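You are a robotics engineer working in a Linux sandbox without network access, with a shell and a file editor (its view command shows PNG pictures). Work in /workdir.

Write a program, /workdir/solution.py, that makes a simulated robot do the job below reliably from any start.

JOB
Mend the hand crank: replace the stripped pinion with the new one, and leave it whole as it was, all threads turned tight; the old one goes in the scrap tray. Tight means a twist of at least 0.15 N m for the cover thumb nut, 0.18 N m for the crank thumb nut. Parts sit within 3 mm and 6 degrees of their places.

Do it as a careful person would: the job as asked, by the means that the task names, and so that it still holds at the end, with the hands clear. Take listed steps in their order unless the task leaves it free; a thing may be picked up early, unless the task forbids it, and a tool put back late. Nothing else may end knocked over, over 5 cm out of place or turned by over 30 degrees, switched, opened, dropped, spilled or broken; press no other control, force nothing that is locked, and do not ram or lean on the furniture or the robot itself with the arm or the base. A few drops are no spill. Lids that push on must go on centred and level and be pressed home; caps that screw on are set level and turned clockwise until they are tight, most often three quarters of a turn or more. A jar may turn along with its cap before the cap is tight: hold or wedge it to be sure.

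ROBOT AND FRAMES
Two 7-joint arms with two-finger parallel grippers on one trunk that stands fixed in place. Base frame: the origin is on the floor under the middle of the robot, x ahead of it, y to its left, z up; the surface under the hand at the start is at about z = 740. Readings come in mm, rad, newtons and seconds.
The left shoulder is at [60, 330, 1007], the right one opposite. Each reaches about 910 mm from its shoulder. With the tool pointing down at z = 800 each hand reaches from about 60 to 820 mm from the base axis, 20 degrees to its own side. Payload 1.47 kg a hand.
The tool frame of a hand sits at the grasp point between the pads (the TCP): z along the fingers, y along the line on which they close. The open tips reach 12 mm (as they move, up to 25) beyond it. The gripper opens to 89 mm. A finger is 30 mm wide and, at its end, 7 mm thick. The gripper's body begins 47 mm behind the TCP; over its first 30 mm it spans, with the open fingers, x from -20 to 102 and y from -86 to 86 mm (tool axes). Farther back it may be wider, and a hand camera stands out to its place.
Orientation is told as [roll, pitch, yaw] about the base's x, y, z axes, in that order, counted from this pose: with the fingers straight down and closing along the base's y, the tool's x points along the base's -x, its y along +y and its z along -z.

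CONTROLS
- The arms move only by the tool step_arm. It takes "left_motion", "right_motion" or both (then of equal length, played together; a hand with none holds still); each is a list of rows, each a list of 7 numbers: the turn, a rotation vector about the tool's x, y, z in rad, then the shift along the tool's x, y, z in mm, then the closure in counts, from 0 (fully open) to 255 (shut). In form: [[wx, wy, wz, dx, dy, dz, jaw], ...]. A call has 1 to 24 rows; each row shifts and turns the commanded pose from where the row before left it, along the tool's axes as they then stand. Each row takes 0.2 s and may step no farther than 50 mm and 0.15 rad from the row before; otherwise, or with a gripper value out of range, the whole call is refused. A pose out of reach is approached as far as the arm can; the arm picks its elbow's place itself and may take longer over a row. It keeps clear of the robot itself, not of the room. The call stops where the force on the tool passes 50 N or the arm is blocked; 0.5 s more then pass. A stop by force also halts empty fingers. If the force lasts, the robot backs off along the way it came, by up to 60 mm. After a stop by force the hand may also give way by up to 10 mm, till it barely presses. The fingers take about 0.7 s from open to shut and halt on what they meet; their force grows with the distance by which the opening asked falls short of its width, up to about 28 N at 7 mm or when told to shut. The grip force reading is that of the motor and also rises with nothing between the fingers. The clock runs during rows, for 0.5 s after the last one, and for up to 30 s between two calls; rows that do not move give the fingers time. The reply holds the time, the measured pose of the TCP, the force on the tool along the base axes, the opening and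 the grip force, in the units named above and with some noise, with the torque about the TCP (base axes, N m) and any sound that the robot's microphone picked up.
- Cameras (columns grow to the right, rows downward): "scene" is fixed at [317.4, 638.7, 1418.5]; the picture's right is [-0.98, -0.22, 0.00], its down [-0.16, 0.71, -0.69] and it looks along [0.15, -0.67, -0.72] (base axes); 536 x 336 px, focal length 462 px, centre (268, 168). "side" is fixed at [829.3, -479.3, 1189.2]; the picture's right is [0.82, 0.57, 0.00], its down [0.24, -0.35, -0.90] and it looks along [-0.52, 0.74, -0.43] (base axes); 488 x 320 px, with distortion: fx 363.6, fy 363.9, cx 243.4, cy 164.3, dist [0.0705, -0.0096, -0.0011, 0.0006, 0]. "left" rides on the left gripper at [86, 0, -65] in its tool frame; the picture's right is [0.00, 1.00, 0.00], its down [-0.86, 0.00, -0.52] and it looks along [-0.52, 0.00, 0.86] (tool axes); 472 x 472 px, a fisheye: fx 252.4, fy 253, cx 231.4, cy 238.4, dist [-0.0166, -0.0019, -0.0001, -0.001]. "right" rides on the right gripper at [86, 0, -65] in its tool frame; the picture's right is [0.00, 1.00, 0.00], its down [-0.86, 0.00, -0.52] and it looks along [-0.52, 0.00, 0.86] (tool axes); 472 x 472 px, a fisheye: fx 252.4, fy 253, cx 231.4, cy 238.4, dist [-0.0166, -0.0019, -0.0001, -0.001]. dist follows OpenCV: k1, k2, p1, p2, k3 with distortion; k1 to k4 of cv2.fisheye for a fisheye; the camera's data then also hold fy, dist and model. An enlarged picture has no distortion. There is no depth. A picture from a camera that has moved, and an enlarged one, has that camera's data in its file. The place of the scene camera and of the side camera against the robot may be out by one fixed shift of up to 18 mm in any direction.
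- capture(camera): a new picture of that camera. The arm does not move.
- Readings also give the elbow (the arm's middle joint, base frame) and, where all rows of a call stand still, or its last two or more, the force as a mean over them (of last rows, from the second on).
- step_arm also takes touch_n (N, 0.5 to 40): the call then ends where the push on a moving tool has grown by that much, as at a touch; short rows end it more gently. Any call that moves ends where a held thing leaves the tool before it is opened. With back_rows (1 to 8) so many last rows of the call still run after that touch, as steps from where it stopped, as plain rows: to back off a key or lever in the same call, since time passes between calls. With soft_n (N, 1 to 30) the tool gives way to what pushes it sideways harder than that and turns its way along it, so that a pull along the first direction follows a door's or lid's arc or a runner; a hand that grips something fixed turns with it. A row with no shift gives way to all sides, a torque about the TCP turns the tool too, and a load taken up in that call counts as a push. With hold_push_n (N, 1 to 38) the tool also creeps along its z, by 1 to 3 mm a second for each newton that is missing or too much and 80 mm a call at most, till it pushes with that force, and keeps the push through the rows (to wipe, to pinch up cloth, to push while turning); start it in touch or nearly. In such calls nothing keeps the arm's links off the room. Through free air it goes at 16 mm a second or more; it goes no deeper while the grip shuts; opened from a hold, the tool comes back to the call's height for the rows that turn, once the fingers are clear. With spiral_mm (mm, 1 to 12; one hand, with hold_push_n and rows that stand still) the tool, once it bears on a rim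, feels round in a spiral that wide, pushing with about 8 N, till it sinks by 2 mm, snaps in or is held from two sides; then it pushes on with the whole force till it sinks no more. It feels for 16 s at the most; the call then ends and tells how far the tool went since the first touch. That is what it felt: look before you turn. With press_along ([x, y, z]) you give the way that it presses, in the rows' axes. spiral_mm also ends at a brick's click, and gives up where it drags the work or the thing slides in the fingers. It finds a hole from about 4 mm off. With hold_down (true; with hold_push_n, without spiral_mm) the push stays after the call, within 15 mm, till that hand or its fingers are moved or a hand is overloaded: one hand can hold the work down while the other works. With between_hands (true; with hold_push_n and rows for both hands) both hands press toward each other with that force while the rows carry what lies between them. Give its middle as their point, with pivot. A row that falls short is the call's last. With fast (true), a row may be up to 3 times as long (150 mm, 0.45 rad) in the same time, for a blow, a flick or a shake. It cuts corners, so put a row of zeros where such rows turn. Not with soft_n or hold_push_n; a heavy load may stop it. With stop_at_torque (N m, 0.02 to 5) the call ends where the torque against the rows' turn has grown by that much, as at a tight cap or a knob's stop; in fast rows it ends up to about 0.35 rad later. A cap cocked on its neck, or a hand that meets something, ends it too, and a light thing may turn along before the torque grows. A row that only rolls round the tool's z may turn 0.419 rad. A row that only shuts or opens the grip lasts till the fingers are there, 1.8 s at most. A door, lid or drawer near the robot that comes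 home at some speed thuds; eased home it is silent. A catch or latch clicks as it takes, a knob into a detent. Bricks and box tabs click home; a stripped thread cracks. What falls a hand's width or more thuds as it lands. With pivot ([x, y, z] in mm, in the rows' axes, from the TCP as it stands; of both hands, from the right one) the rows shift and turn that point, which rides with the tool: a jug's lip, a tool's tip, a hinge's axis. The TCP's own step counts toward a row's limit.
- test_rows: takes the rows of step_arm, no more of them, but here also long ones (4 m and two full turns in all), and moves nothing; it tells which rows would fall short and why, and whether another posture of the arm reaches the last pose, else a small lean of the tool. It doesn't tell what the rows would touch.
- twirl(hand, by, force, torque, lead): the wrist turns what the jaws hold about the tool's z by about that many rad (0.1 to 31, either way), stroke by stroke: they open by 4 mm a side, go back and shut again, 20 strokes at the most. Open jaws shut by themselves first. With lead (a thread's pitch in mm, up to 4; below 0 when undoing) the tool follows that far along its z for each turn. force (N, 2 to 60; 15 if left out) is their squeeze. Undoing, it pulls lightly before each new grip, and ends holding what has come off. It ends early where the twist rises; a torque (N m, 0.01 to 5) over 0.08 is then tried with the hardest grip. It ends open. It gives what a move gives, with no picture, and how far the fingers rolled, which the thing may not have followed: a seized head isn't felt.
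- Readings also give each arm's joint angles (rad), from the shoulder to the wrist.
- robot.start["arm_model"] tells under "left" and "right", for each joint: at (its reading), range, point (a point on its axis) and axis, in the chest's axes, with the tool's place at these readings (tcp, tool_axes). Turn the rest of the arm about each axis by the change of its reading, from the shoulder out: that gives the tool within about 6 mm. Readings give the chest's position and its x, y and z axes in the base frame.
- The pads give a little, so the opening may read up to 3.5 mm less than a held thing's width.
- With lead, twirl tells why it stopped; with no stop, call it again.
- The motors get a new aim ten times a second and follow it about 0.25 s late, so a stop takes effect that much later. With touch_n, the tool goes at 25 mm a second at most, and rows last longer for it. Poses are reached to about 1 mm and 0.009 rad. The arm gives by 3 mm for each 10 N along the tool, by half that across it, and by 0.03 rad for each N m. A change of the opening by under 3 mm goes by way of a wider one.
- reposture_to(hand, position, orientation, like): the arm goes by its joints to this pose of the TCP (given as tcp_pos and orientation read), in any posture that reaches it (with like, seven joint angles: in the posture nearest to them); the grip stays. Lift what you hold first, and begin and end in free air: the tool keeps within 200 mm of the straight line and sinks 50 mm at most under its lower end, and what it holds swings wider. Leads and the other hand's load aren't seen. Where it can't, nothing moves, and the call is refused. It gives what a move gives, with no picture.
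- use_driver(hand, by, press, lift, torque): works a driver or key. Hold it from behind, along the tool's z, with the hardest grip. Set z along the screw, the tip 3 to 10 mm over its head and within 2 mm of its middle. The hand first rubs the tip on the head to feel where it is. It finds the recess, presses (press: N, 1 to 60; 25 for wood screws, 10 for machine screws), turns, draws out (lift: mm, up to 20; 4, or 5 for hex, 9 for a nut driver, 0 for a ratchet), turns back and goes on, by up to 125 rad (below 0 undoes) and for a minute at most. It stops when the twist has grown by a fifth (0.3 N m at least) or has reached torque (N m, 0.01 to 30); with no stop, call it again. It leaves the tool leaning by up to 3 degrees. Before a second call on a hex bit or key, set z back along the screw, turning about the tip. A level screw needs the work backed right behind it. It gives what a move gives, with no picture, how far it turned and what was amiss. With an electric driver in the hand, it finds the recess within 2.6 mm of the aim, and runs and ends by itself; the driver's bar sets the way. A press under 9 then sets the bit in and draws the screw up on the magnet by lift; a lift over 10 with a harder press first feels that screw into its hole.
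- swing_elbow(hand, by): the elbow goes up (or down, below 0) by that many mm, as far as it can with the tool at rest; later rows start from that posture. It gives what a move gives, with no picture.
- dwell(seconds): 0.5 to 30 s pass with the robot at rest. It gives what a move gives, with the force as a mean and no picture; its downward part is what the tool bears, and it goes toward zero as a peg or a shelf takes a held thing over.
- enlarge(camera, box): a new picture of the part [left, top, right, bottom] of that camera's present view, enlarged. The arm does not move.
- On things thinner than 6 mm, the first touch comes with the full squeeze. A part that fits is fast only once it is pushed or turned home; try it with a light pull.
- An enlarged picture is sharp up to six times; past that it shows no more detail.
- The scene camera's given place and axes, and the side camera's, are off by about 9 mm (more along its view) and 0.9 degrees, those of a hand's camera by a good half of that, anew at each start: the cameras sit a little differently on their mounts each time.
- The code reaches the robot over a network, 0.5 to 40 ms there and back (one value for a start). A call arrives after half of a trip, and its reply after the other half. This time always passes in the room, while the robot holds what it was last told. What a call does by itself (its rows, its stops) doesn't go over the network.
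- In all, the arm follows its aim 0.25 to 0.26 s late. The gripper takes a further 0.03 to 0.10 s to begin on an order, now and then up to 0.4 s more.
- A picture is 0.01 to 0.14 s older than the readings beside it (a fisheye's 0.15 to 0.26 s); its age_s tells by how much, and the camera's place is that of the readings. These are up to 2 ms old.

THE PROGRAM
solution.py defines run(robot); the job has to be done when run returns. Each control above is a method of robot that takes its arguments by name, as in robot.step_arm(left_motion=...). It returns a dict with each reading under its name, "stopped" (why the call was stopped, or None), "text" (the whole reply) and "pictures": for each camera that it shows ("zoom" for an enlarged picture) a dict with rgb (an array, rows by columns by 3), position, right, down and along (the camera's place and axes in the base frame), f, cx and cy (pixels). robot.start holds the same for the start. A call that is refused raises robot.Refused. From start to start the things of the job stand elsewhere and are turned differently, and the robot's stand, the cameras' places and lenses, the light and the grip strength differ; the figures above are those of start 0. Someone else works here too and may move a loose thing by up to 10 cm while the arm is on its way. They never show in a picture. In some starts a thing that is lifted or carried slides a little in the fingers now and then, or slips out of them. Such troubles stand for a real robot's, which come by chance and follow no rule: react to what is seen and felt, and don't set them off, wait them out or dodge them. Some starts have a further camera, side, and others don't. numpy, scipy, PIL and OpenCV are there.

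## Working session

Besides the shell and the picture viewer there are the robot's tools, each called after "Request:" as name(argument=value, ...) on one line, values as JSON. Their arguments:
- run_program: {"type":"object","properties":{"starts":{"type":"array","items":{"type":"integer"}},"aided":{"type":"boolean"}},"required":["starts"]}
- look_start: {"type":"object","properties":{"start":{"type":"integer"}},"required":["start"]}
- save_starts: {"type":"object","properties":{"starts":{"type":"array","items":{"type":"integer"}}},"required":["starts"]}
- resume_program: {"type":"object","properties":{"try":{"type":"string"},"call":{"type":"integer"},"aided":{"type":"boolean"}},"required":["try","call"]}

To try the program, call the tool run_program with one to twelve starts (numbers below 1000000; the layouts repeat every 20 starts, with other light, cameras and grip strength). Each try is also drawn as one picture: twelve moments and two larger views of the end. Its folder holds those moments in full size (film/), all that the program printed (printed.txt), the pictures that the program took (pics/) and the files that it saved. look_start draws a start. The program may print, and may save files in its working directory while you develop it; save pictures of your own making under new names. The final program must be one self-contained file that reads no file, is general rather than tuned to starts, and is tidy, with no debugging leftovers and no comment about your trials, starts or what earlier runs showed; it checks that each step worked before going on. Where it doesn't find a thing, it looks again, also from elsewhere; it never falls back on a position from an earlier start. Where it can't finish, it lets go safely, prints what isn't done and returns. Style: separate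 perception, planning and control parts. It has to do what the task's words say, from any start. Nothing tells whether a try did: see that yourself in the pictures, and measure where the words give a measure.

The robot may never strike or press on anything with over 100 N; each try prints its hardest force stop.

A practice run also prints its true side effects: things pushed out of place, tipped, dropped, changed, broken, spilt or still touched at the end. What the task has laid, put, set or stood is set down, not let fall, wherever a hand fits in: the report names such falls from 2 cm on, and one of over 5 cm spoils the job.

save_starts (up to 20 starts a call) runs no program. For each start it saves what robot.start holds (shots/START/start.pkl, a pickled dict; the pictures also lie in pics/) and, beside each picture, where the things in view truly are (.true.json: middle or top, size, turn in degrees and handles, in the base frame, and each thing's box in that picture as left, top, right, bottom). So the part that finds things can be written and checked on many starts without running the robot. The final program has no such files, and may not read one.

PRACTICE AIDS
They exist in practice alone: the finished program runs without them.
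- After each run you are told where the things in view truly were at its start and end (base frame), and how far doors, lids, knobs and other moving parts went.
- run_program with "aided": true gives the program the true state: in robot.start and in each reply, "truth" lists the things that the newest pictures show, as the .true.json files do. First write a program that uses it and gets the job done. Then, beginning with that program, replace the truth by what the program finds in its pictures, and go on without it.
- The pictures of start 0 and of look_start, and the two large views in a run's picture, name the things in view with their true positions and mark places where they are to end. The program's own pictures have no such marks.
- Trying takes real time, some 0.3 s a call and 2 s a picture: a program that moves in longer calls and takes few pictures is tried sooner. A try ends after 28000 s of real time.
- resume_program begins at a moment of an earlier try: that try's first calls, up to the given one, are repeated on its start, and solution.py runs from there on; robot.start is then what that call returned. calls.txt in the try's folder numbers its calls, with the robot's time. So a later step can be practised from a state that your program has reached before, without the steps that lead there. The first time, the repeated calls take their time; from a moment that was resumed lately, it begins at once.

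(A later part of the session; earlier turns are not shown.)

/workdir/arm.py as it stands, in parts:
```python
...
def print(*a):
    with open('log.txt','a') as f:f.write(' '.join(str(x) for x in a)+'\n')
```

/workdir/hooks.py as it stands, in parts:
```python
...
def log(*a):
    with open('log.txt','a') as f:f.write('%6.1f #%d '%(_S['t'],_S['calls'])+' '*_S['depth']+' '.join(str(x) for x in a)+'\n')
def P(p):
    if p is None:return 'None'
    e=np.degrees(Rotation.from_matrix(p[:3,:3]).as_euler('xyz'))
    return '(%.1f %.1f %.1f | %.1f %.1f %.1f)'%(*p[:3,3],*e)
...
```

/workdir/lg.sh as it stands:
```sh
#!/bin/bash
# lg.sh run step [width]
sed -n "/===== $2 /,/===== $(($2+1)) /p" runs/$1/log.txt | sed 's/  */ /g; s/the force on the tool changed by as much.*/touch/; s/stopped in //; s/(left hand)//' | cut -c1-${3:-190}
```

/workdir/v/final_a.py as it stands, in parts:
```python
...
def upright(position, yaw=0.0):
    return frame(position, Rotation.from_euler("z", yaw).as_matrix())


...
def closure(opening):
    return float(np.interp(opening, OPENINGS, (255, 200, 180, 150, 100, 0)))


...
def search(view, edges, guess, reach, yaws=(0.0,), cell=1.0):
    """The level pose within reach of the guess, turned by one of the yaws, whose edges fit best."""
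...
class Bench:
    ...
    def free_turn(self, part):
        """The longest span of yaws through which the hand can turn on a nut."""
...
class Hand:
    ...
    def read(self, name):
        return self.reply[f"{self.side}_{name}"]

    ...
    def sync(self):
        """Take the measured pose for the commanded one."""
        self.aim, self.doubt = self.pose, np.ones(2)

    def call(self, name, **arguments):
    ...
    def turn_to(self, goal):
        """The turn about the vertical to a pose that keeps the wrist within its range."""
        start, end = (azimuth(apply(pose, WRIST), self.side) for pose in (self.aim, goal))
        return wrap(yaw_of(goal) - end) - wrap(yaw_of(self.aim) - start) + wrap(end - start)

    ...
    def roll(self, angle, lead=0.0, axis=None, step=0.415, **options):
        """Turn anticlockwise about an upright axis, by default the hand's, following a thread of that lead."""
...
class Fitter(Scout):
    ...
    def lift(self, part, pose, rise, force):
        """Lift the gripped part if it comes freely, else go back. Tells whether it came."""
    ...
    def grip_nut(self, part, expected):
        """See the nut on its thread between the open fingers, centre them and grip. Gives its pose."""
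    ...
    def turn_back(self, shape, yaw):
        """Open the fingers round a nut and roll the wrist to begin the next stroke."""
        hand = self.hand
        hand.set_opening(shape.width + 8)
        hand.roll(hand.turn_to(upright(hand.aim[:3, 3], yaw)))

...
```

```bash
cd /workdir && ./lg.sh 029_start104 3 | head -90; sed -n '260,330p' runs/028_start104/calls.txt | awk '{printf "%s:%s:%s ", $1,$2,substr($4,1,2)}'
```

```text
 269.0 #177 ===== 3 taking off the cover thumb nut cpu 60
 269.0 #177 > take_off cover thumb nut
 269.0 #177 > unscrew cover thumb nut
 269.0 #177 < free_turn cover thumb nut = [-3.00 -0.80]
 269.0 #177 > reach_for cover thumb nut -3.00
 269.0 #177 > measure_crank -2.98
 286.0 #178 . r10 [700.2, 109.5, 898.3] [0. 0. 0.57] F [1.1, -0.3, -0.4] T 0.05 w 89.1 j [ 0.2 0.8 0.2 -2.2] 
 286.7 #179 . r1 [699.6, 109.1, 894.1] [0. 0. 0.57] F [-0.3, 0.8, 0.1] T -0.01 w 89.1 j [ 0.2 0.8 0.2 -2.2] 
 287.7 #181 < refine v33 (642.1 98.2 752.1 | 0.0 0.0 -75.7) [0 1 5] = [(642.0 98.4 752.1 | 0.0 0.0 -75.8) 0.89]
 287.7 #181 < refine v33 (642.1 98.2 752.1 | 0.0 0.0 -75.7) [0 1 5] = [(642.0 98.4 752.1 | 0.0 0.0 -75.8) 0.89]
 289.6 #182 . r1 [699.1, 109.4, 893.9] [0. 0. 0.56] F [-0.3, 0.9, -0.1] T 0.01 w 35.6 j [ 0.2 0.8 0.2 -2.2] 
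 290.7 #183 . r3 [693.9, 65.3, 865.4] [ 0. -0. 0.16] F [0.8, -0.6, -0.1] T 0.01 w 35.6 j [ 0.3 0.9 0.3 -2.5] 
 291.6 #184 . r1 [693.3, 64.2, 851.9] [ 0. -0. 0.16] F [0.5, -0.9, -0.7] T 0.0 w 35.6 j [ 0.3 0.9 0.3 -2.5] 
 292.8 #185 . r3 touch=4.0 [692.3, 63.2, 835.6] [ 0. -0. 0.16] F [-0.2, -0.4, 0.7] T -0.03 w 35.6 j [ 0.3 0.9 0.3 -2.5] 
 293.9 #186 . r3 touch=4.0 [692.8, 64.0, 825.9] [ 0. -0. 0.16] F [0.0, 0.9, 0.0] T -0.01 w 35.6 j [ 0.3 0.9 0.3 -2.5] 
 294.9 #188 < fit_gripped v34 COVER_NUT (693.0 63.9 799.1 | 0.0 0.0 -75.8) = [(693.0 63.7 799.2 | -0.1 0.0 -75.8) 0.98]
 294.9 #188 < reach_for = (693.0 63.7 799.2 | -0.1 0.0 -75.8)
 294.9 #189 < fit_gripped v35 COVER_NUT (693.0 63.7 799.2 | -0.1 0.0 -75.8) = [(693.1 63.7 799.2 | -0.1 0.0 -75.8) 0.98]
 295.7 #190 . r1 touch=4.0 [693.0, 63.5, 827.5] [ 0. -0. 0.16] F [-0.8, 0.0, 0.1] T -0.01 w 35.6 j [ 0.3 0.9 0.3 -2.5] 
 296.6 #191 . r1 [693.2, 64.0, 827.6] [-0. -0. 0.16] F [0.1, 0.2, -0.2] T 0.02 w 24.6 j [ 0.3 0.9 0.3 -2.5] 
 296.6 #191 < grip_nut cover thumb nut (693.0 63.7 799.2 | -0.1 0.0 -75.8) = (693.1 63.7 799.2 | 0.0 0.0 -170.8)
 299.1 #192 . r6 fast=True [692.7, 64.3, 827.9] [0. 0. 2.34] F [2.2, -1.1, -2.8] T 0.03 w 24.6 j [ 0.4 0.9 -0.1 -0.4] 
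 300.7 #193 . r1 [692.9, 63.9, 828.5] [0. 0. 2.34] F [0.1, -0.7, 0.6] T 0.02 w 32.7 j [ 0.4 0.9 -0.1 -0.4] 
 302.4 #194 . r6 [693.3, 65.3, 827.4] [-0. -0. 0.14] F [-0.4, 0.3, 0.2] T 0.02 w 32.7 j [ 0.2 0.9 0.3 -2.5] 
 303.4 #196 < fit_gripped v36 COVER_NUT (693.1 63.7 799.6 | 0.0 0.0 -45.7) = [(693.1 63.9 799.5 | -0.2 0.1 -45.7) 0.99]
 304.2 #197 . r1 touch=4.0 [693.1, 64.8, 827.1] [-0. -0. 0.14] F [0.0, 0.5, -0.4] T 0.0 w 32.7 j [ 0.2 0.9 0.3 -2.5] 
 305.1 #198 . r1 [693.1, 64.3, 827.1] [-0. -0. 0.14] F [0.3, -1.2, -0.4] T 0.0 w 24.7 j [ 0.2 0.9 0.3 -2.5] 
 305.1 #198 < grip_nut cover thumb nut (693.1 63.7 799.6 | 0.0 0.0 -45.7) = (693.1 63.9 799.5 | 0.0 0.0 -171.8)
 307.5 #199 . r6 fast=True [692.7, 64.4, 827.4] [0. 0. 2.34] F [1.4, -1.4, -2.6] T 0.03 w 24.7 j [ 0.5 0.9 -0.1 -0.5] 
 309.2 #200 . r1 [693.5, 64.1, 828.4] [0. 0. 2.34] F [-0.1, -0.2, -0.6] T 0.0 w 32.7 j [ 0.5 0.9 -0.1 -0.5] 
 311.0 #201 . r6 [692.8, 64.0, 828.4] [-0. -0. 0.14] F [0.4, -0.4, 0.0] T 0.04 w 32.7 j [ 0.2 0.9 0.3 -2.5] 
 312.1 #203 < fit_gripped v37 COVER_NUT (693.1 63.9 799.8 | 0.0 0.0 -45.7) = [(693.2 63.9 799.6 | -0.1 0.1 -45.7) 0.99]
 312.8 #204 . r1 touch=4.0 [692.9, 64.0, 828.6] [-0. -0. 0.14] F [0.7, 0.5, 0.1] T 0.02 w 32.7 j [ 0.2 0.9 0.3 -2.5] 
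 313.7 #205 . r1 [693.2, 64.0, 827.7] [ 0. -0. 0.14] F [1.0, 1.0, 0.0] T 0.01 w 24.8 j [ 0.2 0.9 0.3 -2.5] 
 313.7 #205 < grip_nut cover thumb nut (693.1 63.9 799.8 | 0.0 0.0 -45.7) = (693.2 63.9 799.6 | 0.0 0.0 -171.8)
 315.4 #206 . r6 fast=True [693.4, 64.1, 828.1] [0. 0. 2.34] F [0.1, 0.5, -0.8] T 0.02 w 24.8 j [ 0.5 0.9 -0.1 -0.5] 
 316.7 #207 . r1 [692.9, 64.4, 829.2] [0. 0. 2.34] F [-0.6, -0.6, 0.2] T -0.03 w 32.3 j [ 0.5 0.9 -0.1 -0.5] 
 318.4 #208 . r6 [693.7, 63.9, 829.7] [ 0. -0. 0.14] F [-0.1, -0.6, 0.2] T 0.0 w 32.3 j [ 0.2 0.9 0.3 -2.5] 
 319.4 #210 < fit_gripped v38 COVER_NUT (693.2 63.9 799.9 | 0.0 0.0 -45.7) = [(693.2 63.8 800.2 | -0.1 0.1 -45.7) 0.99]
 320.2 #211 . r1 touch=4.0 [693.6, 64.0, 829.3] [ 0. -0. 0.14] F [0.0, 0.1, 0.2] T -0.01 w 32.3 j [ 0.2 0.9 0.3 -2.5] 
 321.1 #212 . r1 [693.5, 64.2, 829.3] [ 0. -0. 0.14] F [-0.6, 1.4, 0.6] T 0.0 w 24.7 j [ 0.2 0.9 0.3 -2.5] 
 321.1 #212 < grip_nut cover thumb nut (693.2 63.9 799.9 | 0.0 0.0 -45.7) = (693.2 63.8 800.2 | 0.0 0.0 -171.8)
 322.8 #213 . r6 fast=True [692.9, 64.6, 829.9] [0. 0. 2.35] F [-2.1, 1.7, 0.5] T -0.04 w 24.7 j [ 0.5 0.9 -0.1 -0.4] 
 323.7 #214 . r1 [693.8, 63.6, 829.8] [0. 0. 2.34] F [-0.1, 0.2, 0.1] T -0.03 w 32.8 j [ 0.5 0.9 -0.1 -0.4] 
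 325.5 #215 . r6 [694.2, 64.2, 829.2] [-0. -0. 0.14] F [0.9, 0.6, -0.6] T -0.02 w 32.8 j [ 0.3 0.9 0.3 -2.5] 
 326.5 #217 < fit_gripped v39 COVER_NUT (693.2 63.8 800.5 | 0.0 0.0 -45.7) = [(693.0 63.8 800.6 | -0.2 0.1 -45.7) 0.98]
 327.3 #218 . r1 touch=4.0 [694.2, 64.2, 829.3] [-0. -0. 0.15] F [0.2, 0.5, 0.0] T 0.0 w 32.8 j [ 0.3 0.9 0.3 -2.5] 
 328.2 #219 . r1 [693.1, 64.1, 829.2] [ 0. -0. 0.14] F [-1.5, -0.5, 0.6] T 0.0 w 24.8 j [ 0.3 0.9 0.3 -2.5] 
 328.2 #219 < grip_nut cover thumb nut (693.2 63.8 800.5 | 0.0 0.0 -45.7) = (693.0 63.8 800.6 | 0.0 0.0 -171.8)
 329.9 #220 . r6 fast=True [693.0, 64.2, 829.6] [0. 0. 2.35] F [-1.5, 1.5, 0.1] T -0.01 w 24.8 j [ 0.5 0.9 -0.1 -0.4] 
 330.8 #221 . r1 [693.2, 64.0, 829.6] [0. 0. 2.34] F [0.2, 0.4, 0.1] T -0.01 w 32.5 j [ 0.5 0.9 -0.1 -0.4] 
 332.5 #222 . r6 [693.2, 64.7, 830.7] [-0. -0. 0.14] F [-0.1, 0.7, -0.4] T 0.0 w 32.6 j [ 0.2 0.9 0.3 -2.5] 
 333.5 #224 < fit_gripped v40 COVER_NUT (693.0 63.8 801.0 | 0.0 0.0 -45.7) = [(693.0 63.8 800.8 | -0.2 0.1 -45.7) 0.97]
 334.2 #225 . r1 touch=4.0 [693.2, 64.5, 830.6] [ 0. -0. 0.14] F [-0.4, 0.7, 0.0] T -0.01 w 32.6 j [ 0.2 0.9 0.3 -2.5] 
 335.1 #226 . r1 [692.9, 64.2, 830.4] [-0. -0. 0.14] F [-0.4, -2.0, 0.5] T -0.01 w 24.6 j [ 0.2 0.9 0.3 -2.5] 
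 335.1 #226 < grip_nut cover thumb nut (693.0 63.8 801.0 | 0.0 0.0 -45.7) = (693.0 63.8 800.8 | 0.0 0.0 -171.8)
 336.9 #227 . r6 fast=True [693.0, 64.2, 830.8] [0. 0. 2.34] F [-0.8, 2.4, 1.5] T 0.0 w 24.6 j [ 0.5 0.9 -0.1 -0.5] 
 337.8 #228 . r1 [692.2, 63.4, 829.4] [0. 0. 2.34] F [-0.3, 0.3, 0.1] T 0.01 w 32.8 j [ 0.5 0.9 -0.1 -0.4] 
 339.5 #229 . r6 [691.5, 63.9, 830.1] [-0. 0. 0.14] F [0.0, -1.6, 0.4] T 0.0 w 32.8 j [ 0.2 0.9 0.3 -2.5] 
 340.5 #231 < fit_gripped v41 COVER_NUT (693.0 63.8 801.2 | 0.0 0.0 -45.7) = [(692.8 63.9 801.5 | -0.1 0.1 -45.7) 0.98]
 341.2 #232 . r1 touch=4.0 [691.9, 64.0, 830.4] [-0. 0. 0.14] F [-0.2, 0.2, 0.1] T -0.01 w 32.8 j [ 0.2 0.9 0.3 -2.5] 
 342.1 #233 . r1 [691.9, 63.9, 830.5] [-0. 0. 0.14] F [-0.3, 0.8, 0.2] T 0.01 w 24.5 j [ 0.2 0.9 0.3 -2.5] 
 342.1 #233 < grip_nut cover thumb nut (693.0 63.8 801.2 | 0.0 0.0 -45.7) = (692.8 63.9 801.5 | 0.0 0.0 -171.8)
 343.8 #234 . r6 fast=True [693.7, 63.3, 831.0] [-0. 0. 2.34] F [6.5, -1.4, -0.7] T -0.02 w 24.5 j [ 0.5 0.9 -0.1 -0.4] 
 345.2 #235 . r1 [693.7, 63.4, 830.9] [-0. 0.01 2.35] F [-0.7, -1.0, 0.1] T -0.04 w 32.8 j [ 0.5 0.9 -0.1 -0.4] 
 347.2 #236 . r6 [692.2, 63.7, 830.7] [-0. 0. 0.14] F [-1.3, -0.3, 0.0] T 0.01 w 32.8 j [ 0.2 0.9 0.3 -2.5] 
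 348.2 #238 < fit_gripped v42 COVER_NUT (692.8 63.9 801.9 | 0.0 0.0 -45.7) = [(692.9 63.9 801.6 | 0.0 -0.0 -45.7) 0.98]
 349.0 #239 . r1 touch=4.0 [693.4, 63.4, 829.3] [-0. 0. 0.14] F [0.2, 1.0, 0.3] T -0.03 w 32.8 j [ 0.2 0.9 0.3 -2.5] 
 349.9 #240 . r1 [693.2, 64.1, 829.6] [ 0. -0. 0.14] F [2.8, 0.7, 0.0] T 0.0 w 24.3 j [ 0.2 0.9 0.3 -2.5] 
 349.9 #240 < grip_nut cover thumb nut (692.8 63.9 801.9 | 0.0 0.0 -45.7) = (692.9 63.9 801.6 | 0.0 0.0 -171.8)
 351.6 #241 . r6 fast=True [692.8, 64.2, 829.9] [ 0. -0. 2.35] F [0.2, 1.9, 0.5] T -0.03 w 24.3 j [ 0.5 0.9 -0.1 -0.4] 
 352.5 #242 . r1 [692.4, 63.0, 831.0] [ 0. -0. 2.34] F [0.4, 0.2, 1.1] T 0.0 w 32.3 j [ 0.5 0.9 -0.1 -0.4] 
 354.2 #243 . r6 [693.1, 63.5, 830.4] [0. 0. 0.14] F [-0.2, -0.4, 0.2] T -0.05 w 32.3 j [ 0.2 0.9 0.3 -2.5] 
 355.2 #245 < fit_gripped v43 COVER_NUT (692.9 63.9 801.9 | 0.0 0.0 -45.7) = [(693.0 63.8 802.1 | -0.1 0.1 -45.7) 0.98]
 356.0 #246 . r1 touch=4.0 [693.1, 64.4, 831.0] [0. 0. 0.14] F [0.5, 0.3, 0.9] T 0.0 w 32.3 j [ 0.2 0.9 0.3 -2.5] 
 357.3 #247 . r1 [693.1, 64.1, 831.1] [0. 0. 0.14] F [-0.4, -0.5, 0.4] T 0.02 w 24.7 j [ 0.2 0.9 0.3 -2.5] 
 357.3 #247 < grip_nut cover thumb nut (692.9 63.9 801.9 | 0.0 0.0 -45.7) = (693.0 63.8 802.1 | 0.0 0.0 -171.8)
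 359.1 #248 . r6 fast=True [693.2, 64.1, 831.4] [0. 0. 2.34] F [-1.5, 1.8, -0.2] T -0.06 w 24.7 j [ 0.5 0.9 -0.1 -0.4] 
 359.1 #248 > lift cover thumb nut (693.0 63.8 802.4 | 0.0 0.0 -45.7) 8 4
 360.5 #249 . r9 touch=4 [693.2, 64.2, 831.5] [0. 0. 2.34] F [-0.7, 0.1, 0.0] T 0.05 w 24.7 j [ 0.5 0.9 -0.1 -0.4] STOP row 4 : touch
 361.2 #250 . r1 touch=20 [693.2, 64.2, 831.4] [0. 0. 2.34] F [-0.7, 0.4, -0.1] T 0.03 w 24.7 j [ 0.5 0.9 -0.1 -0.4] 
 361.2 #250 < lift = False
 362.1 #251 . r1 [693.0, 64.0, 831.1] [0. 0. 2.34] F [0.2, 0.8, 0.3] T 0.0 w 32.7 j [ 0.5 0.9 -0.1 -0.4] 
 363.9 #252 . r6 [692.9, 63.4, 830.1] [0. 0. 0.14] F [-0.5, -0.1, 0.1] T -0.01 w 32.7 j [ 0.2 0.9 0.3 -2.5] 
 364.9 #254 < fit_gripped v44 COVER_NUT (693.0 63.8 802.4 | 0.0 0.0 -45.7) = [(692.8 63.6 802.6 | -0.3 0.2 -45.7) 0.98]
 365.7 #255 . r1 touch=4.0 [693.0, 63.7, 830.3] [-0. 0. 0.14] F [0.2, -0.3, 0.5] T 0.03 w 32.7 j [ 0.2 0.9 0.3 -2.5] 
 366.6 #256 . r1 [692.1, 63.9, 830.2] [0. 0. 0.14] F [-1.6, 1.3, 0.5] T -0.01 w 24.7 j [ 0.2 0.9 0.3 -2.5] 
 366.6 #256 < grip_nut cover thumb nut (693.0 63.8 802.4 | 0.0 0.0 -45.7) = (692.8 63.6 802.6 | 0.0 0.0 -171.8)
 368.3 #257 . r6 fast=True [693.6, 63.4, 830.6] [0. 0. 2.35] F [2.7, 0.1, 0.4] T -0.02 w 24.7 j [ 0.5 0.9 -0.1 -0.4] 
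 368.3 #257 > lift cover thumb nut (692.8 63.6 802.9 | 0.0 0.0 -45.7) 8 4
260:323.4:st 261:325.1:st 262:326.8:st 263:327.5:st 264:328.8:st 265:330.5:st 266:331.5:dw 267:331.5:en 268:332.3:st 269:333.2:st 270:334.9:st 271:336.0:st 272:336.7:st 273:338.0:st 274:339.9:st 275:340.9:dw 276:340.9:en 277:341.7:st 278:342.8:st 279:344.5:st 280:346.3:st 281:347.0:st 282:348.3:st 283:350.2:st 284:351.2:dw 285:351.2:en 286:351.9:st 287:353.0:st 288:354.7:st 289:356.2:st 290:356.9:st 291:358.4:st 292:360.3:st 293:361.3:dw 294:361.3:en 295:362.0:st 296:362.9:st 297:364.6:st 298:365.9:st 299:366.6:st 300:367.9:st 301:369.6:st 302:370.6:dw 303:370.6:en 304:371.4:st 305:372.3:st 306:374.0:st 307:375.5:st 308:376.2:st 309:377.5:st 310:379.2:st 311:380.2:dw 312:380.2:en 313:381.0:st 314:381.9:st 315:383.6:st 316:385.2:st 317:386.1:st 318:387.5:st 319:389.2:st 320:390.2:dw 321:390.2:en 322:390.9:st 323:392.0:st 324:393.7:st 325:395.4:st 326:396.1:st 327:397.4:st 328:399.9:st 329:400.9:dw 330:400.9:en 
```

```bash
cd /workdir && ./lg.sh 029_start104 3 | sed -n '90,200p' | grep -v "fit_gripped\|grip_nut" | cut -c1-150; sed -n '330,511p' runs/028_start104/calls.txt | awk '{printf "%s:%.1f:%s ", $1,$2-p,substr($4,1,2); p=$2}'
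```

```text
 368.3 #257 > lift cover thumb nut (692.8 63.6 802.9 | 0.0 0.0 -45.7) 8 4
 369.6 #258 . r9 touch=4 [693.7, 63.4, 830.6] [0. 0. 2.35] F [-0.2, -0.6, 1.0] T -0.01 w 24.7 j [ 0.5 0.9 -0.1 -0.4] STOP row 4 : touch
 370.4 #259 . r1 touch=20 [693.6, 63.4, 830.6] [0. 0. 2.35] F [2.0, 0.1, 0.2] T 0.02 w 24.7 j [ 0.5 0.9 -0.1 -0.4] 
 370.4 #259 < lift = False
 371.3 #260 . r1 [693.0, 62.9, 830.5] [0. 0. 2.34] F [-0.1, 0.1, 0.0] T 0.0 w 32.3 j [ 0.5 0.9 -0.1 -0.4] 
 373.2 #261 . r6 [692.2, 63.2, 830.7] [ 0. -0. 0.14] F [-0.3, 0.3, -0.1] T 0.03 w 32.3 j [ 0.2 0.9 0.3 -2.5] 
 374.9 #264 . r1 touch=4.0 [692.1, 63.1, 830.5] [ 0. -0. 0.14] F [0.2, -0.1, -0.2] T 0.0 w 32.3 j [ 0.2 0.9 0.3 -2.5] 
 375.8 #265 . r1 [691.9, 64.0, 830.4] [ 0. -0. 0.14] F [-0.9, 0.7, 0.0] T 0.0 w 24.6 j [ 0.2 0.9 0.3 -2.5] 
 377.5 #266 . r6 fast=True [693.9, 63.3, 830.8] [0. 0. 2.35] F [3.1, -1.1, -2.3] T -0.06 w 24.6 j [ 0.5 0.9 -0.1 -0.4] 
 377.5 #266 > lift cover thumb nut (692.9 63.9 803.2 | 0.0 0.0 -45.7) 8 4
 378.7 #267 . r9 touch=4 [693.9, 63.3, 830.8] [0. 0. 2.35] F [0.6, 0.1, 0.1] T 0.03 w 24.6 j [ 0.5 0.9 -0.1 -0.4] STOP row 3 : touch
 379.4 #268 . r1 touch=20 [693.8, 63.4, 830.8] [0. 0. 2.34] F [4.0, -0.6, 0.3] T 0.03 w 24.6 j [ 0.5 0.9 -0.1 -0.4] 
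 379.4 #268 < lift = False
 380.7 #269 . r1 [693.8, 63.3, 830.8] [0. 0. 2.34] F [-0.1, 0.2, 0.4] T -0.01 w 32.9 j [ 0.5 0.9 -0.1 -0.4] 
 382.5 #270 . r6 [692.6, 63.4, 830.9] [0. 0. 0.14] F [0.1, 0.4, -0.8] T -0.01 w 32.9 j [ 0.2 0.9 0.3 -2.5] 
 384.3 #273 . r1 touch=4.0 [692.1, 64.2, 831.1] [0. 0. 0.14] F [0.3, -0.1, -0.3] T -0.02 w 32.9 j [ 0.2 0.9 0.3 -2.5] 
 385.2 #274 . r1 [692.2, 64.0, 831.2] [ 0. -0. 0.14] F [0.1, -1.0, 0.1] T 0.02 w 25.0 j [ 0.2 0.9 0.3 -2.5] 
 387.1 #275 . r6 fast=True [693.5, 63.6, 831.8] [0. 0. 2.35] F [4.1, -1.9, 0.9] T -0.02 w 25.0 j [ 0.5 0.9 -0.1 -0.4] 
 387.1 #275 > lift cover thumb nut (692.9 63.9 803.4 | 0.0 0.0 -45.7) 8 4
 388.3 #276 . r9 touch=4 [693.4, 63.7, 831.8] [0. 0.01 2.35] F [4.7, -1.1, -0.7] T -0.02 w 25.0 j [ 0.5 0.9 -0.1 -0.4] STOP row 3 : touch
 389.0 #277 . r1 touch=20 [693.4, 63.6, 831.8] [0. 0. 2.35] F [3.0, -1.7, 0.4] T 0.03 w 25.0 j [ 0.5 0.9 -0.1 -0.4] 
 389.0 #277 < lift = False
 389.9 #278 . r1 [692.8, 63.9, 831.5] [0. 0. 2.34] F [1.2, 0.3, -0.2] T 0.03 w 32.7 j [ 0.4 0.9 -0.1 -0.4] 
 391.6 #279 . r6 [692.9, 62.7, 830.7] [0. 0. 0.14] F [-0.2, -0.1, -0.6] T 0.02 w 32.7 j [ 0.2 1. 0.3 -2.5] 
 393.4 #282 . r1 touch=4.0 [693.1, 63.2, 830.8] [0. 0. 0.14] F [-0.3, -0.6, -0.1] T 0.01 w 32.7 j [ 0.2 1. 0.3 -2.5] 
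 394.3 #283 . r1 [692.9, 64.2, 830.8] [0. 0. 0.14] F [-0.2, 1.7, -1.3] T 0.02 w 24.3 j [ 0.2 1. 0.3 -2.5] 
 396.0 #284 . r6 fast=True [692.8, 64.2, 831.1] [0. 0. 2.35] F [0.2, 0.7, 0.1] T -0.02 w 24.3 j [ 0.5 0.9 -0.1 -0.4] 
 396.0 #284 > lift cover thumb nut (693.1 63.8 803.6 | 0.0 0.0 -45.7) 8 4
 397.4 #285 . r9 touch=4 [692.8, 64.2, 831.1] [0. 0. 2.34] F [-0.3, 0.7, 0.7] T 0.02 w 24.3 j [ 0.4 0.9 -0.1 -0.4] STOP row 4 : touch
 398.1 #286 . r1 touch=20 [692.8, 64.2, 831.1] [0. 0. 2.34] F [-0.3, 0.8, -0.1] T 0.02 w 24.3 j [ 0.4 0.9 -0.1 -0.4] 
 398.1 #286 < lift = False
 399.0 #287 . r1 [692.8, 64.1, 831.2] [0. 0. 2.34] F [0.3, -0.1, 0.3] T 0.03 w 32.5 j [ 0.4 0.9 -0.1 -0.4] 
 400.8 #288 . r6 [692.0, 62.8, 831.7] [0. 0. 0.14] F [-0.5, 2.0, 0.3] T 0.0 w 32.5 j [ 0.2 0.9 0.3 -2.5] 
 402.6 #291 . r1 touch=4.0 [692.5, 64.4, 831.5] [0. 0. 0.14] F [0.0, 0.2, -0.5] T 0.02 w 32.5 j [ 0.2 0.9 0.3 -2.5] 
 403.5 #292 . r1 [692.6, 64.0, 831.7] [0. 0. 0.14] F [-0.2, -1.2, 0.4] T 0.01 w 24.9 j [ 0.2 0.9 0.3 -2.5] 
 405.2 #293 . r6 fast=True [693.4, 63.9, 832.3] [ 0. -0. 2.34] F [0.8, 1.0, 0.5] T -0.01 w 24.9 j [ 0.4 0.9 -0.1 -0.4] 
 405.2 #293 > lift cover thumb nut (693.1 64.0 804.0 | 0.0 0.0 -45.7) 8 4
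 406.6 #294 . r9 touch=4 [693.4, 63.9, 832.3] [ 0. -0. 2.34] F [0.6, -0.6, -0.8] T 0.03 w 24.9 j [ 0.4 0.9 -0.1 -0.4] STOP row 5 : touch
 407.3 #295 . r1 touch=20 [693.4, 63.9, 832.3] [ 0. -0. 2.34] F [0.8, 0.7, 0.1] T 0.0 w 24.9 j [ 0.4 0.9 -0.1 -0.4] 
 407.3 #295 < lift = False
 408.2 #296 . r1 [693.4, 63.8, 832.4] [ 0. -0. 2.34] F [0.5, -0.4, -0.4] T -0.01 w 32.8 j [ 0.4 0.9 -0.1 -0.4] 
 409.9 #297 . r6 [692.9, 64.3, 832.8] [0. 0. 0.14] F [0.5, -0.3, -0.3] T -0.01 w 32.8 j [ 0.2 0.9 0.3 -2.5] 
 411.7 #300 . r1 touch=4.0 [691.6, 64.0, 831.5] [0. 0. 0.14] F [-0.4, -0.1, 0.4] T -0.03 w 32.8 j [ 0.2 0.9 0.3 -2.5] 
 412.6 #301 . r1 [691.7, 64.0, 831.7] [0. 0. 0.14] F [-0.1, 0.4, 0.3] T -0.03 w 24.8 j [ 0.2 0.9 0.3 -2.5] 
 414.3 #302 . r6 fast=True [693.5, 63.5, 832.2] [-0. 0.01 2.35] F [4.6, -1.6, 0.5] T -0.02 w 24.8 j [ 0.4 0.9 -0.1 -0.4] 
 414.3 #302 > lift cover thumb nut (693.0 63.8 804.2 | 0.0 0.0 -45.7) 8 4
 415.8 #303 . r9 touch=4 [693.5, 63.5, 832.2] [0. 0.01 2.35] F [-1.1, -0.4, 1.0] T 0.0 w 24.8 j [ 0.4 0.9 -0.1 -0.4] STOP row 4 : touch
 416.4 #304 . r1 touch=20 [693.5, 63.4, 832.2] [-0. 0. 2.35] F [1.3, -2.6, 0.5] T 0.04 w 24.8 j [ 0.4 0.9 -0.1 -0.4] 
 416.4 #304 < lift = False
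 417.4 #305 . r1 [693.1, 63.6, 831.8] [-0. 0. 2.35] F [1.0, -0.4, -0.1] T 0.0 w 32.3 j [ 0.4 0.9 -0.1 -0.4] 
 419.2 #306 . r6 [692.9, 63.3, 831.7] [ 0. -0. 0.14] F [-0.2, 0.3, 0.2] T 0.0 w 32.3 j [ 0.2 0.9 0.3 -2.5] 
 420.9 #309 . r1 touch=4.0 [692.7, 63.9, 833.1] [ 0. -0. 0.14] F [-0.2, 0.3, -0.4] T -0.04 w 32.3 j [ 0.2 0.9 0.3 -2.5] 
 422.0 #310 . r1 [691.8, 63.9, 833.2] [ 0. -0. 0.14] F [-1.4, 2.2, 1.1] T 0.01 w 25.5 j [ 0.2 0.9 0.3 -2.5] 
 423.7 #311 . r6 fast=True [693.7, 63.5, 833.4] [0. 0. 2.35] F [2.1, -1.6, -0.5] T -0.04 w 25.5 j [ 0.4 0.9 -0.1 -0.4] 
 423.7 #311 > lift cover thumb nut (692.8 63.8 805.0 | 0.0 0.0 -45.7) 8 4
 424.9 #312 . r9 touch=4 [693.7, 63.5, 833.4] [0. 0. 2.35] F [3.1, -1.5, 0.8] T 0.02 w 25.5 j [ 0.4 0.9 -0.1 -0.4] STOP row 3 : touch
 425.6 #313 . r1 touch=20 [693.6, 63.5, 833.4] [0. 0. 2.35] F [4.7, -2.0, -0.5] T 0.0 w 25.5 j [ 0.4 0.9 -0.1 -0.4] 
 425.6 #313 < lift = False
 426.9 #314 . r1 [693.6, 63.5, 833.4] [0. 0. 2.35] F [0.2, -0.1, 0.0] T 0.02 w 32.2 j [ 0.4 0.9 -0.1 -0.4] 
 428.6 #315 . r6 [691.8, 63.0, 834.1] [ 0. -0. 0.14] F [0.1, -0.5, -0.5] T 0.0 w 32.2 j [ 0.2 0.9 0.3 -2.5] 
 430.4 #318 . r1 touch=4.0 [691.8, 63.5, 833.9] [ 0. -0. 0.14] F [-0.3, 0.5, 0.2] T -0.02 w 32.2 j [ 0.2 0.9 0.3 -2.5] 
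 431.5 #319 . r1 [691.8, 63.9, 833.9] [ 0. -0. 0.14] F [-0.6, 1.5, -0.2] T 0.01 w 25.0 j [ 0.2 0.9 0.3 -2.5] 
 433.2 #320 . r6 fast=True [693.6, 63.6, 834.1] [0. 0. 2.35] F [4.6, -1.1, 0.3] T -0.01 w 25.0 j [ 0.4 0.9 -0.1 -0.4] 
 433.2 #320 > lift cover thumb nut (692.7 64.0 805.4 | 0.0 0.0 -45.7) 8 4
 434.8 #321 . r9 touch=4 [693.5, 63.7, 834.1] [0. 0. 2.36] F [5.5, -1.4, -0.8] T 0.0 w 25.0 j [ 0.4 0.9 -0.1 -0.4] STOP row 5 : touch
 435.5 #322 . r1 touch=20 [693.4, 63.7, 834.1] [0. 0. 2.35] F [5.4, -1.9, 0.4] T 0.06 w 25.0 j [ 0.4 0.9 -0.1 -0.4] 
 435.5 #322 < lift = False
 436.8 #323 . r1 [693.4, 63.7, 834.1] [0. 0. 2.36] F [0.8, -0.8, 0.5] T -0.02 w 32.6 j [ 0.4 0.9 -0.1 -0.4] 
 438.6 #324 . r6 [691.6, 63.2, 834.0] [0. 0. 0.14] F [0.2, -0.3, -0.4] T 0.03 w 32.6 j [ 0.2 0.9 0.3 -2.5] 
 440.4 #327 . r1 touch=4.0 [691.7, 63.3, 834.2] [ 0. -0. 0.14] F [0.5, -0.4, 0.3] T -0.01 w 32.6 j [ 0.2 0.9 0.3 -2.5] 
 441.3 #328 . r1 [691.6, 64.1, 834.1] [ 0. -0. 0.14] F [0.8, 0.2, 0.0] T -0.02 w 24.3 j [ 0.2 0.9 0.3 -2.5] 
 443.1 #329 . r6 fast=True [693.2, 63.5, 834.2] [0. 0. 2.35] F [3.4, -0.9, 0.0] T 0.01 w 24.3 j [ 0.4 0.9 -0.1 -0.4] 
 443.1 #329 > lift cover thumb nut (692.8 63.8 805.7 | 0.0 0.0 -45.7) 8 4
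 445.4 #330 . r9 touch=4 [692.4, 63.9, 841.7] [ 0. -0. 2.34] F [-0.4, -0.3, -0.5] T 0.01 w 24.3 j [ 0.4 0.9 -0.1 -0.4] 
 445.4 #330 < lift = True
 445.4 #330 > park 
 445.4 #330 < parking COVER_NUT (-0.5 -0.1 -28.5 | 0.0 0.0 -0.3) 24.30 (692.4 63.7 841.9 | - = [[523. 8. 752.1] -0.80]
 445.4 #330 > set_down [523. 8. 752.1] -0.80
 446.4 #331 . r1 [693.1, 63.9, 864.5] [ 0. -0. 2.34] F [0.5, 0.4, -0.7] T 0.03 w 24.3 j [ 0.4 0.9 -0.1 -0.4] 
 448.5 #332 . r8 [525.6, 7.8, 827.4] [ 0. -0. 2.34] F [-0.1, 0.0, 1.1] T 0.02 w 24.3 j [ 0.7 0.5 -0.1 -0.2] 
 449.2 #333 . r1 [524.9, 7.4, 806.6] [0. 0. 2.34] F [-0.1, -0.4, 0.0] T -0.02 w 24.3 j [ 0.6 0.5 -0. -0.2] 
 450.2 #335 < check_hold = True
 451.6 #336 . r3 touch=4.0 [524.6, 8.2, 786.7] [ 0. -0. 2.34] F [0.0, -0.1, -0.3] T 0.02 w 24.3 j [ 0.6 0.6 -0. -0.2] 
 453.7 #337 . r8 touch=3.0 [522.6, 6.9, 781.3] [ 0. -0. 2.34] F [0.6, -0.3, 0.0] T 0.01 w 24.3 j [ 0.6 0.6 -0. -0.2] STOP row 8 : touch
 454.6 #338 . r1 [522.6, 6.9, 781.2] [ 0. -0. 2.34] F [0.0, -0.6, -0.4] T 0.05 w 33.7 j [ 0.6 0.6 -0. -0.2] 
 457.1 #341 . r4 touch=10 [523.5, 7.0, 805.8] [ 0. -0. 2.34] F [-0.2, -0.1, 0.5] T -0.02 w 33.7 j [ 0.6 0.5 -0. -0.2] 
 457.1 #341 < set_down = True
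 457.1 #341 ===== 4 taking off the cover thumb nut cpu 64
330:400.9:en 331:0.7:st 332:1.1:st 333:1.9:st 334:1.8:st 335:0.9:st 336:2.1:st 337:1.7:st 338:1.0:dw 339:0.0:en 340:0.7:st 341:1.3:st 342:1.7:st 343:1.9:st 344:0.9:st 345:1.3:st 346:1.8:st 347:1.0:dw 348:0.0:en 349:0.8:st 350:0.9:st 351:1.7:st 352:1.8:st 353:0.9:st 354:1.3:st 355:1.8:st 356:1.0:dw 357:0.0:en 358:0.9:st 359:0.9:st 360:1.7:st 361:2.0:st 362:1.0:st 363:1.7:st 364:1.7:st 365:1.0:dw 366:0.0:en 367:0.8:st 368:0.9:st 369:1.7:st 370:1.7:st 371:0.9:st 372:1.3:st 373:1.7:st 374:1.0:dw 375:0.0:en 376:0.9:st 377:0.9:st 378:1.7:st 379:1.8:st 380:0.9:st 381:1.3:st 382:1.7:st 383:1.0:dw 384:0.0:en 385:0.8:st 386:0.9:st 387:1.9:st 388:1.6:st 389:0.7:st 390:1.4:st 391:1.8:st 392:1.0:dw 393:0.0:en 394:0.7:st 395:0.9:st 396:1.9:st 397:1.4:st 398:0.9:st 399:1.3:st 400:1.9:st 401:1.0:dw 402:0.0:en 403:0.7:st 404:0.9:st 405:1.7:st 406:1.6:st 407:0.9:st 408:1.5:st 409:1.7:st 410:1.0:dw 411:0.0:en 412:0.8:st 413:0.9:st 414:1.8:st 415:1.5:st 416:1.0:st 417:1.7:st 418:1.8:st 419:1.0:dw 420:0.0:en 421:0.8:st 422:0.9:st 423:1.8:st 424:1.7:st 425:0.7:st 426:1.3:st 427:1.9:st 428:1.0:dw 429:0.0:en 430:0.7:st 431:0.9:st 432:1.7:st 433:1.8:st 434:0.7:st 435:1.7:st 436:1.8:st 437:1.0:dw 438:0.0:en 439:0.8:st 440:0.9:st 441:1.7:st 442:1.7:st 443:0.8:st 444:1.3:st 445:1.8:st 446:1.0:dw 447:0.0:en 448:0.8:st 449:0.9:st 450:1.7:st 451:1.9:st 452:0.7:st 453:1.3:st 454:1.7:st 455:1.0:dw 456:0.0:en 457:0.8:st 458:0.9:st 459:1.7:st 460:1.8:st 461:0.9:st 462:1.3:st 463:1.8:st 464:1.0:dw 465:0.1:en 466:0.7:st 467:0.9:st 468:1.7:st 469:1.9:st 470:0.9:st 471:1.7:st 472:1.7:st 473:1.0:dw 474:0.0:en 475:1.0:st 476:0.9:st 477:1.7:st 478:1.7:st 479:1.0:st 480:1.3:st 481:1.7:st 482:1.0:dw 483:0.0:en 484:0.8:st 485:0.9:st 486:1.7:st 487:1.6:st 488:1.0:st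 489:1.3:st 490:1.7:st 491:1.0:dw 492:0.0:en 493:0.8:st 494:0.9:st 495:1.7:st 496:1.6:st 497:0.7:st 498:1.3:st 499:1.8:st 500:1.0:dw 501:0.0:en 502:0.8:st 503:0.9:st 504:1.7:st 505:1.8:st 506:1.0:st 507:1.3:st 508:1.8:st 509:0.9:st 510:1.5:st 511:1.1:st 
```

```bash
cd /workdir && cat > exp.py <<'EOF'
w=job.fitter;hand=w.hand;b=w.bench;part=b.cover_nuts[0];shape=part.shape
hand.still=False;hand.call('dwell',seconds=0.5);hand.sync();hand.jaw=closure(32.7);hand.load_width=None
log('state',P(hand.pose),hand.opening,hand.read('joint angles'))
low,high=b.free_turn(part)
pose=upright(hand.pose[:3,3]-[0,0,28],w.yaw)
for _ in range(4):
    pose = w.grip_nut(part, pose)
    turn = hand.turn_to(upright(hand.aim[:3, 3], high))
    hand.roll(turn, shape.lead)
    log('aim',P(hand.aim),'pose',P(hand.pose),hand.read('wrist_torque'))
    pose = upright(pose[:3, 3] + [0, 0, turn * shape.lead / (2 * np.pi)], w.yaw)
    if w.lift(part, pose, 8, 4):break
    w.turn_back(shape, low)
EOF
echo '{"resume":[["029_start104",3]],"exp":"exp.py","last":3}' > cfg.json
```

```text
(no output)
```

Request:
resume_program(try="028_start104", call=346)

```text
start 104: the program ran to its end; ended at 427 s after 6 calls; force stops 0; side effects: hc nut is still touched; picture: runs/030_start104/film.png
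truly, at the start (base frame, mm): hand crank body middle [642.0, 98.0, 796.0], turned -76.0 degrees; new pinion middle [657.0, -46.0, 760.0], turned 118.0 degrees; gear cover middle [645.0, 87.0, 793.0], turned -76.0 degrees; crank arm middle [636.0, 123.0, 843.0], turned -76.0 degrees; cover thumb nut middle [613.0, 44.0, 806.0], turned -76.0 degrees; cover thumb nut middle [693.0, 64.0, 806.0], turned -76.0 degrees; crank thumb nut middle [642.0, 99.0, 835.0], turned -76.0 degrees; scrap top [469.0, -93.0, 756.0], turned 180.0 degrees; scrap tray middle [469.0, -93.0, 763.0], turned 180.0 degrees; hand crank board middle [575.0, 140.0, 755.0], turned -90.0 degrees
truly, at the end (base frame, mm): hand crank body middle [645.0, 96.0, 796.0], turned -76.0 degrees; large gear middle [644.0, 97.0, 795.0], turned -76.0 degrees; new pinion middle [658.0, -46.0, 760.0], turned 118.0 degrees; gear cover middle [647.0, 85.0, 793.0], turned -76.0 degrees; crank arm middle [507.0, 184.0, 782.0], turned -76.0 degrees; cover thumb nut middle [616.0, 42.0, 806.0], turned -76.0 degrees; cover thumb nut middle [695.0, 62.0, 821.0], turned -113.0 degrees; crank thumb nut middle [540.0, 71.0, 759.0], turned 146.0 degrees; scrap top [470.0, -93.0, 756.0], turned 180.0 degrees; hand crank leaflet middle [859.0, 126.0, 873.0], turned -94.0 degrees; hand crank board middle [576.0, 140.0, 755.0], turned -90.0 degrees; scrap tray middle [470.0, -93.0, 763.0], turned 180.0 degrees; folded blue shorts middle [520.0, -572.0, 763.0], turned -90.0 degrees; folded blue shorts middle [506.0, -580.0, 747.0], turned -91.0 degrees
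```

```bash
cd /workdir && cat runs/030_start104/log.txt | cut -c1-220
```

```text
 421.4 #178 state (696.6 60.2 832.2 | -0.3 0.0 -172.0) 32.4 [0.166, 1.002, 0.464, 0.984, -0.415, 1.239, -2.428]
 421.4 #178 < free_turn cover thumb nut = [-3.00 -0.80]
 421.4 #179  < fit_gripped v33 COVER_NUT (696.6 60.2 804.2 | 0.0 0.0 -172.0) = [(695.4 61.5 805.3 | -0.0 -0.1 -172.0) 0.95]
 422.4 #180  . r1 touch=4.0 [694.7, 61.7, 833.0] [0.   0.   0.14] F [-0.8, -0.3, -0.3] T 0.01 w 32.4 j [ 0.2  1.   0.5 -2.4]  
 423.3 #181  . r1  [694.8, 61.7, 833.2] [0.   0.   0.14] F [0.3, 0.8, 0.0] T -0.02 w 24.8 j [ 0.2  1.   0.5 -2.4]  
 423.3 #181 < grip_nut cover thumb nut (696.6 60.2 804.2 | 0.0 0.0 -172.0) = (695.4 61.5 805.3 | 0.0 0.0 -172.0)
 425.0 #182 . r6 fast=True [695.5, 61.6, 833.8] [-0.   -0.    2.35] F [0.1, 0.1, 0.1] T -0.02 w 24.8 j [ 0.3  0.9  0.1 -0.4]  
 425.0 #182 aim (694.8 61.7 833.4 | 0.1 0.1 -45.7) pose (695.5 61.6 833.8 | 0.1 0.1 -45.6) [-0.01, -0.02, -0.02]
 425.0 #182 > lift cover thumb nut (695.4 61.5 805.7 | 0.0 0.0 -45.7) 8 4
 427.3 #183  . r9 touch=4 [694.9, 61.3, 841.8] [-0.   -0.    2.34] F [0.8, -0.1, -0.6] T 0.02 w 24.8 j [ 0.3  0.9  0.1 -0.4]  
 427.3 #183 < lift  = True
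 427.3 #183 END cpu 2
```

```bash
cd /workdir && for d in runs/02[5-7]_* runs/029*; do [ -f $d/log.txt ] || continue; python3 - $d/log.txt <<'EOF'
import sys,re
L=open(sys.argv[1]).read().split('\n');out=[];seat=None;last=None
for i,l in enumerate(L):
    if '> unscrew' in l: seat=None;name=l.split('unscrew ')[1].split()[0];act=True
    if '< reach_for = ' in l and seat is None:
        seat=float(re.findall(r'-?\d+\.\d',l.split('= ')[1])[2])
    m=re.search(r'> lift (\w+) thumb nut \(\S+ \S+ (\S+) .* 8 4$',l)
    if m and seat: last=(m.group(1),float(m.group(2))-seat);prev=locals().get('cur');cur=last[1]
    if '< lift' in l and 'True' in l and last: out.append('%s %.1f(%.1f)'%(*last,prev if prev and prev<cur else 0));last=None
print(sys.argv[1][5:17],out)
EOF
done
```

```text
025_start29/ []
025_start30/ []
025_start31/ []
025_start32/ []
026_start40/ []
026_start41/ []
026_start42/ []
026_start43/ []
026_start44/ []
026_start45/ []
026_start46/ []
026_start47/ []
026_start48/ []
026_start53/ []
026_start54/ []
026_start55/ []
027_start60/ []
027_start61/ []
027_start63/ []
027_start64/ []
027_start67/ []
027_start68/ []
027_start73/ []
027_start74/ []
027_start75/ []
027_start78/ []
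029_start104 []
```

```bash
cd /workdir && cat > th.py <<'EOF'
import sys,re
for f in sys.argv[1:]:
    L=open(f).read().split('\n');out=[];seat=None;last=None;prev=0;cur=0;n=0
    for i,l in enumerate(L):
        l=re.sub(' +',' ',l)
        if '> unscrew' in l: seat=None;cur=0;n=0
        if '< reach_for = ' in l and seat is None:
            seat=float(re.findall(r'-?\d+\.\d',l.split('= ')[1])[2])
        m=re.search(r'> lift (\w+) thumb nut \(\S+ \S+ (\S+) .* 8 \d+ *$',l)
        if m and seat: last=(m.group(1),float(m.group(2))-seat);prev=cur;cur=last[1];n+=1
        if '< lift' in l and 'True' in l and last: out.append('%s %.1f(%.1f,%d)'%(*last,prev,n));last=None
    print(f[5:17],out)
EOF
python3 th.py runs/02[5-9]_*/log.txt
```

```text
025_start29/ ['crank 8.3(7.0,6)', 'cover 6.6(5.7,5)', 'cover 6.5(5.2,5)', 'cover -47.0(6.5,6)', 'cover -47.1(-47.0,7)', 'crank -47.2(-47.1,8)']
025_start30/ ['crank 8.5(7.2,6)', 'cover 6.5(6.0,5)', 'cover 6.9(6.3,5)', 'cover -46.7(6.9,6)', 'cover -46.7(-46.7,7)', 'crank -47.2(-46.7,8)']
025_start31/ ['crank 8.3(7.4,6)', 'cover 6.5(5.8,5)', 'cover 6.7(5.8,5)', 'cover -47.5(6.7,6)', 'cover -47.2(-47.5,7)', 'crank -47.4(-47.2,8)']
025_start32/ ['crank 7.8(6.7,6)', 'cover 6.9(5.5,5)', 'cover 6.8(5.8,5)', 'cover -46.8(6.8,6)', 'cover -46.7(-46.8,7)', 'crank -47.3(-46.7,8)', 'crank -47.0(-47.3,9)']
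026_start40/ ['crank 1.9(1.1,2)', 'cover 2.6(1.6,3)', 'cover 3.3(2.6,4)']
026_start41/ ['crank 3.1(2.0,3)', 'cover 6.4(5.8,5)', 'cover 2.3(1.7,3)', 'cover -51.0(2.3,4)', 'cover -51.5(-51.0,5)', 'cover 0.9(0.0,1)', 'cover -52.8(0.9,2)', 'crank -53.1(-52.8,3)', 'crank 1.2(0.0,1)', 'crank -83.8(1.2,2)']
026_start42/ ['crank 1.0(0.0,1)', 'cover 6.7(5.7,5)', 'cover 7.0(6.0,5)', 'cover -47.2(7.0,6)', 'cover -47.2(-47.2,7)', 'cover 0.8(0.0,1)', 'cover -53.0(0.8,2)', 'crank -52.9(-53.0,3)']
026_start43/ ['crank 2.6(1.7,3)', 'cover 6.6(5.8,5)', 'cover 3.6(3.1,4)']
026_start44/ ['crank 5.0(3.8,5)', 'cover 0.3(0.0,1)', 'cover 6.6(5.8,5)', 'cover -47.3(6.6,6)', 'cover -47.5(-47.3,7)', 'crank -47.3(-47.5,8)', 'crank -47.3(-47.3,9)']
026_start45/ ['crank 8.8(7.2,5)', 'cover 3.3(2.2,4)', 'cover 2.8(2.2,3)']
026_start46/ ['crank 4.4(3.3,4)', 'cover 6.8(5.9,5)', 'cover 1.7(0.8,2)']
026_start47/ ['crank 2.7(1.2,2)', 'cover 7.0(6.0,5)', 'cover 0.4(1.0,2)']
026_start48/ ['crank 8.2(7.3,5)']
026_start53/ ['crank 4.0(2.8,4)', 'cover 6.4(5.7,5)', 'cover 0.9(0.0,1)']
026_start54/ ['crank 3.3(2.2,3)']
026_start55/ ['crank 8.3(7.4,5)']
027_start60/ ['crank 8.6(7.3,6)', 'cover 7.0(6.1,5)', 'cover 7.0(7.0,7)', 'cover -47.1(7.0,8)', 'cover -47.1(-47.1,9)', 'cover -46.9(-47.1,10)', 'cover -47.4(-46.9,11)', 'crank -47.5(-47.4,12)']
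027_start61/ ['crank 8.2(7.5,5)', 'cover 6.8(5.9,5)', 'cover 6.5(5.9,5)']
027_start63/ ['crank 8.1(6.9,5)', 'cover 7.0(6.1,5)']
027_start64/ ['crank 8.1(7.2,6)', 'cover 6.4(6.5,14)']
027_start67/ ['crank 8.1(6.9,5)', 'cover 6.6(5.5,5)', 'cover 6.5(6.1,5)', 'cover -46.8(6.5,6)', 'cover -47.1(-46.8,7)', 'crank -47.4(-47.1,8)']
027_start68/ ['crank 8.6(7.6,5)', 'cover 6.8(6.4,5)', 'cover 7.1(6.1,5)', 'cover -46.9(7.1,6)', 'cover -46.7(-46.9,7)', 'cover -47.0(-46.7,8)', 'crank -47.0(-47.0,9)', 'crank -47.0(-47.0,10)']
027_start73/ ['crank 8.3(6.8,6)', 'cover 6.6(5.8,5)', 'cover 6.8(5.9,5)', 'cover -47.2(6.8,6)', 'cover -47.2(-47.2,7)', 'cover -47.2(-47.2,8)', 'cover -47.1(-47.2,9)', 'crank -47.2(-47.1,10)', 'crank -47.4(-47.2,11)']
027_start74/ ['crank 8.6(7.5,6)', 'cover 6.5(5.7,5)', 'cover 6.5(5.8,5)']
027_start75/ ['crank 8.2(7.3,6)']
027_start78/ ['crank 8.7(7.2,5)', 'cover 6.8(5.8,5)', 'cover 7.2(5.8,5)', 'cover -46.8(7.2,6)']
029_start104 ['crank 8.1(7.2,6)', 'cover 6.5(6.2,10)', 'cover 6.8(5.8,5)']
```

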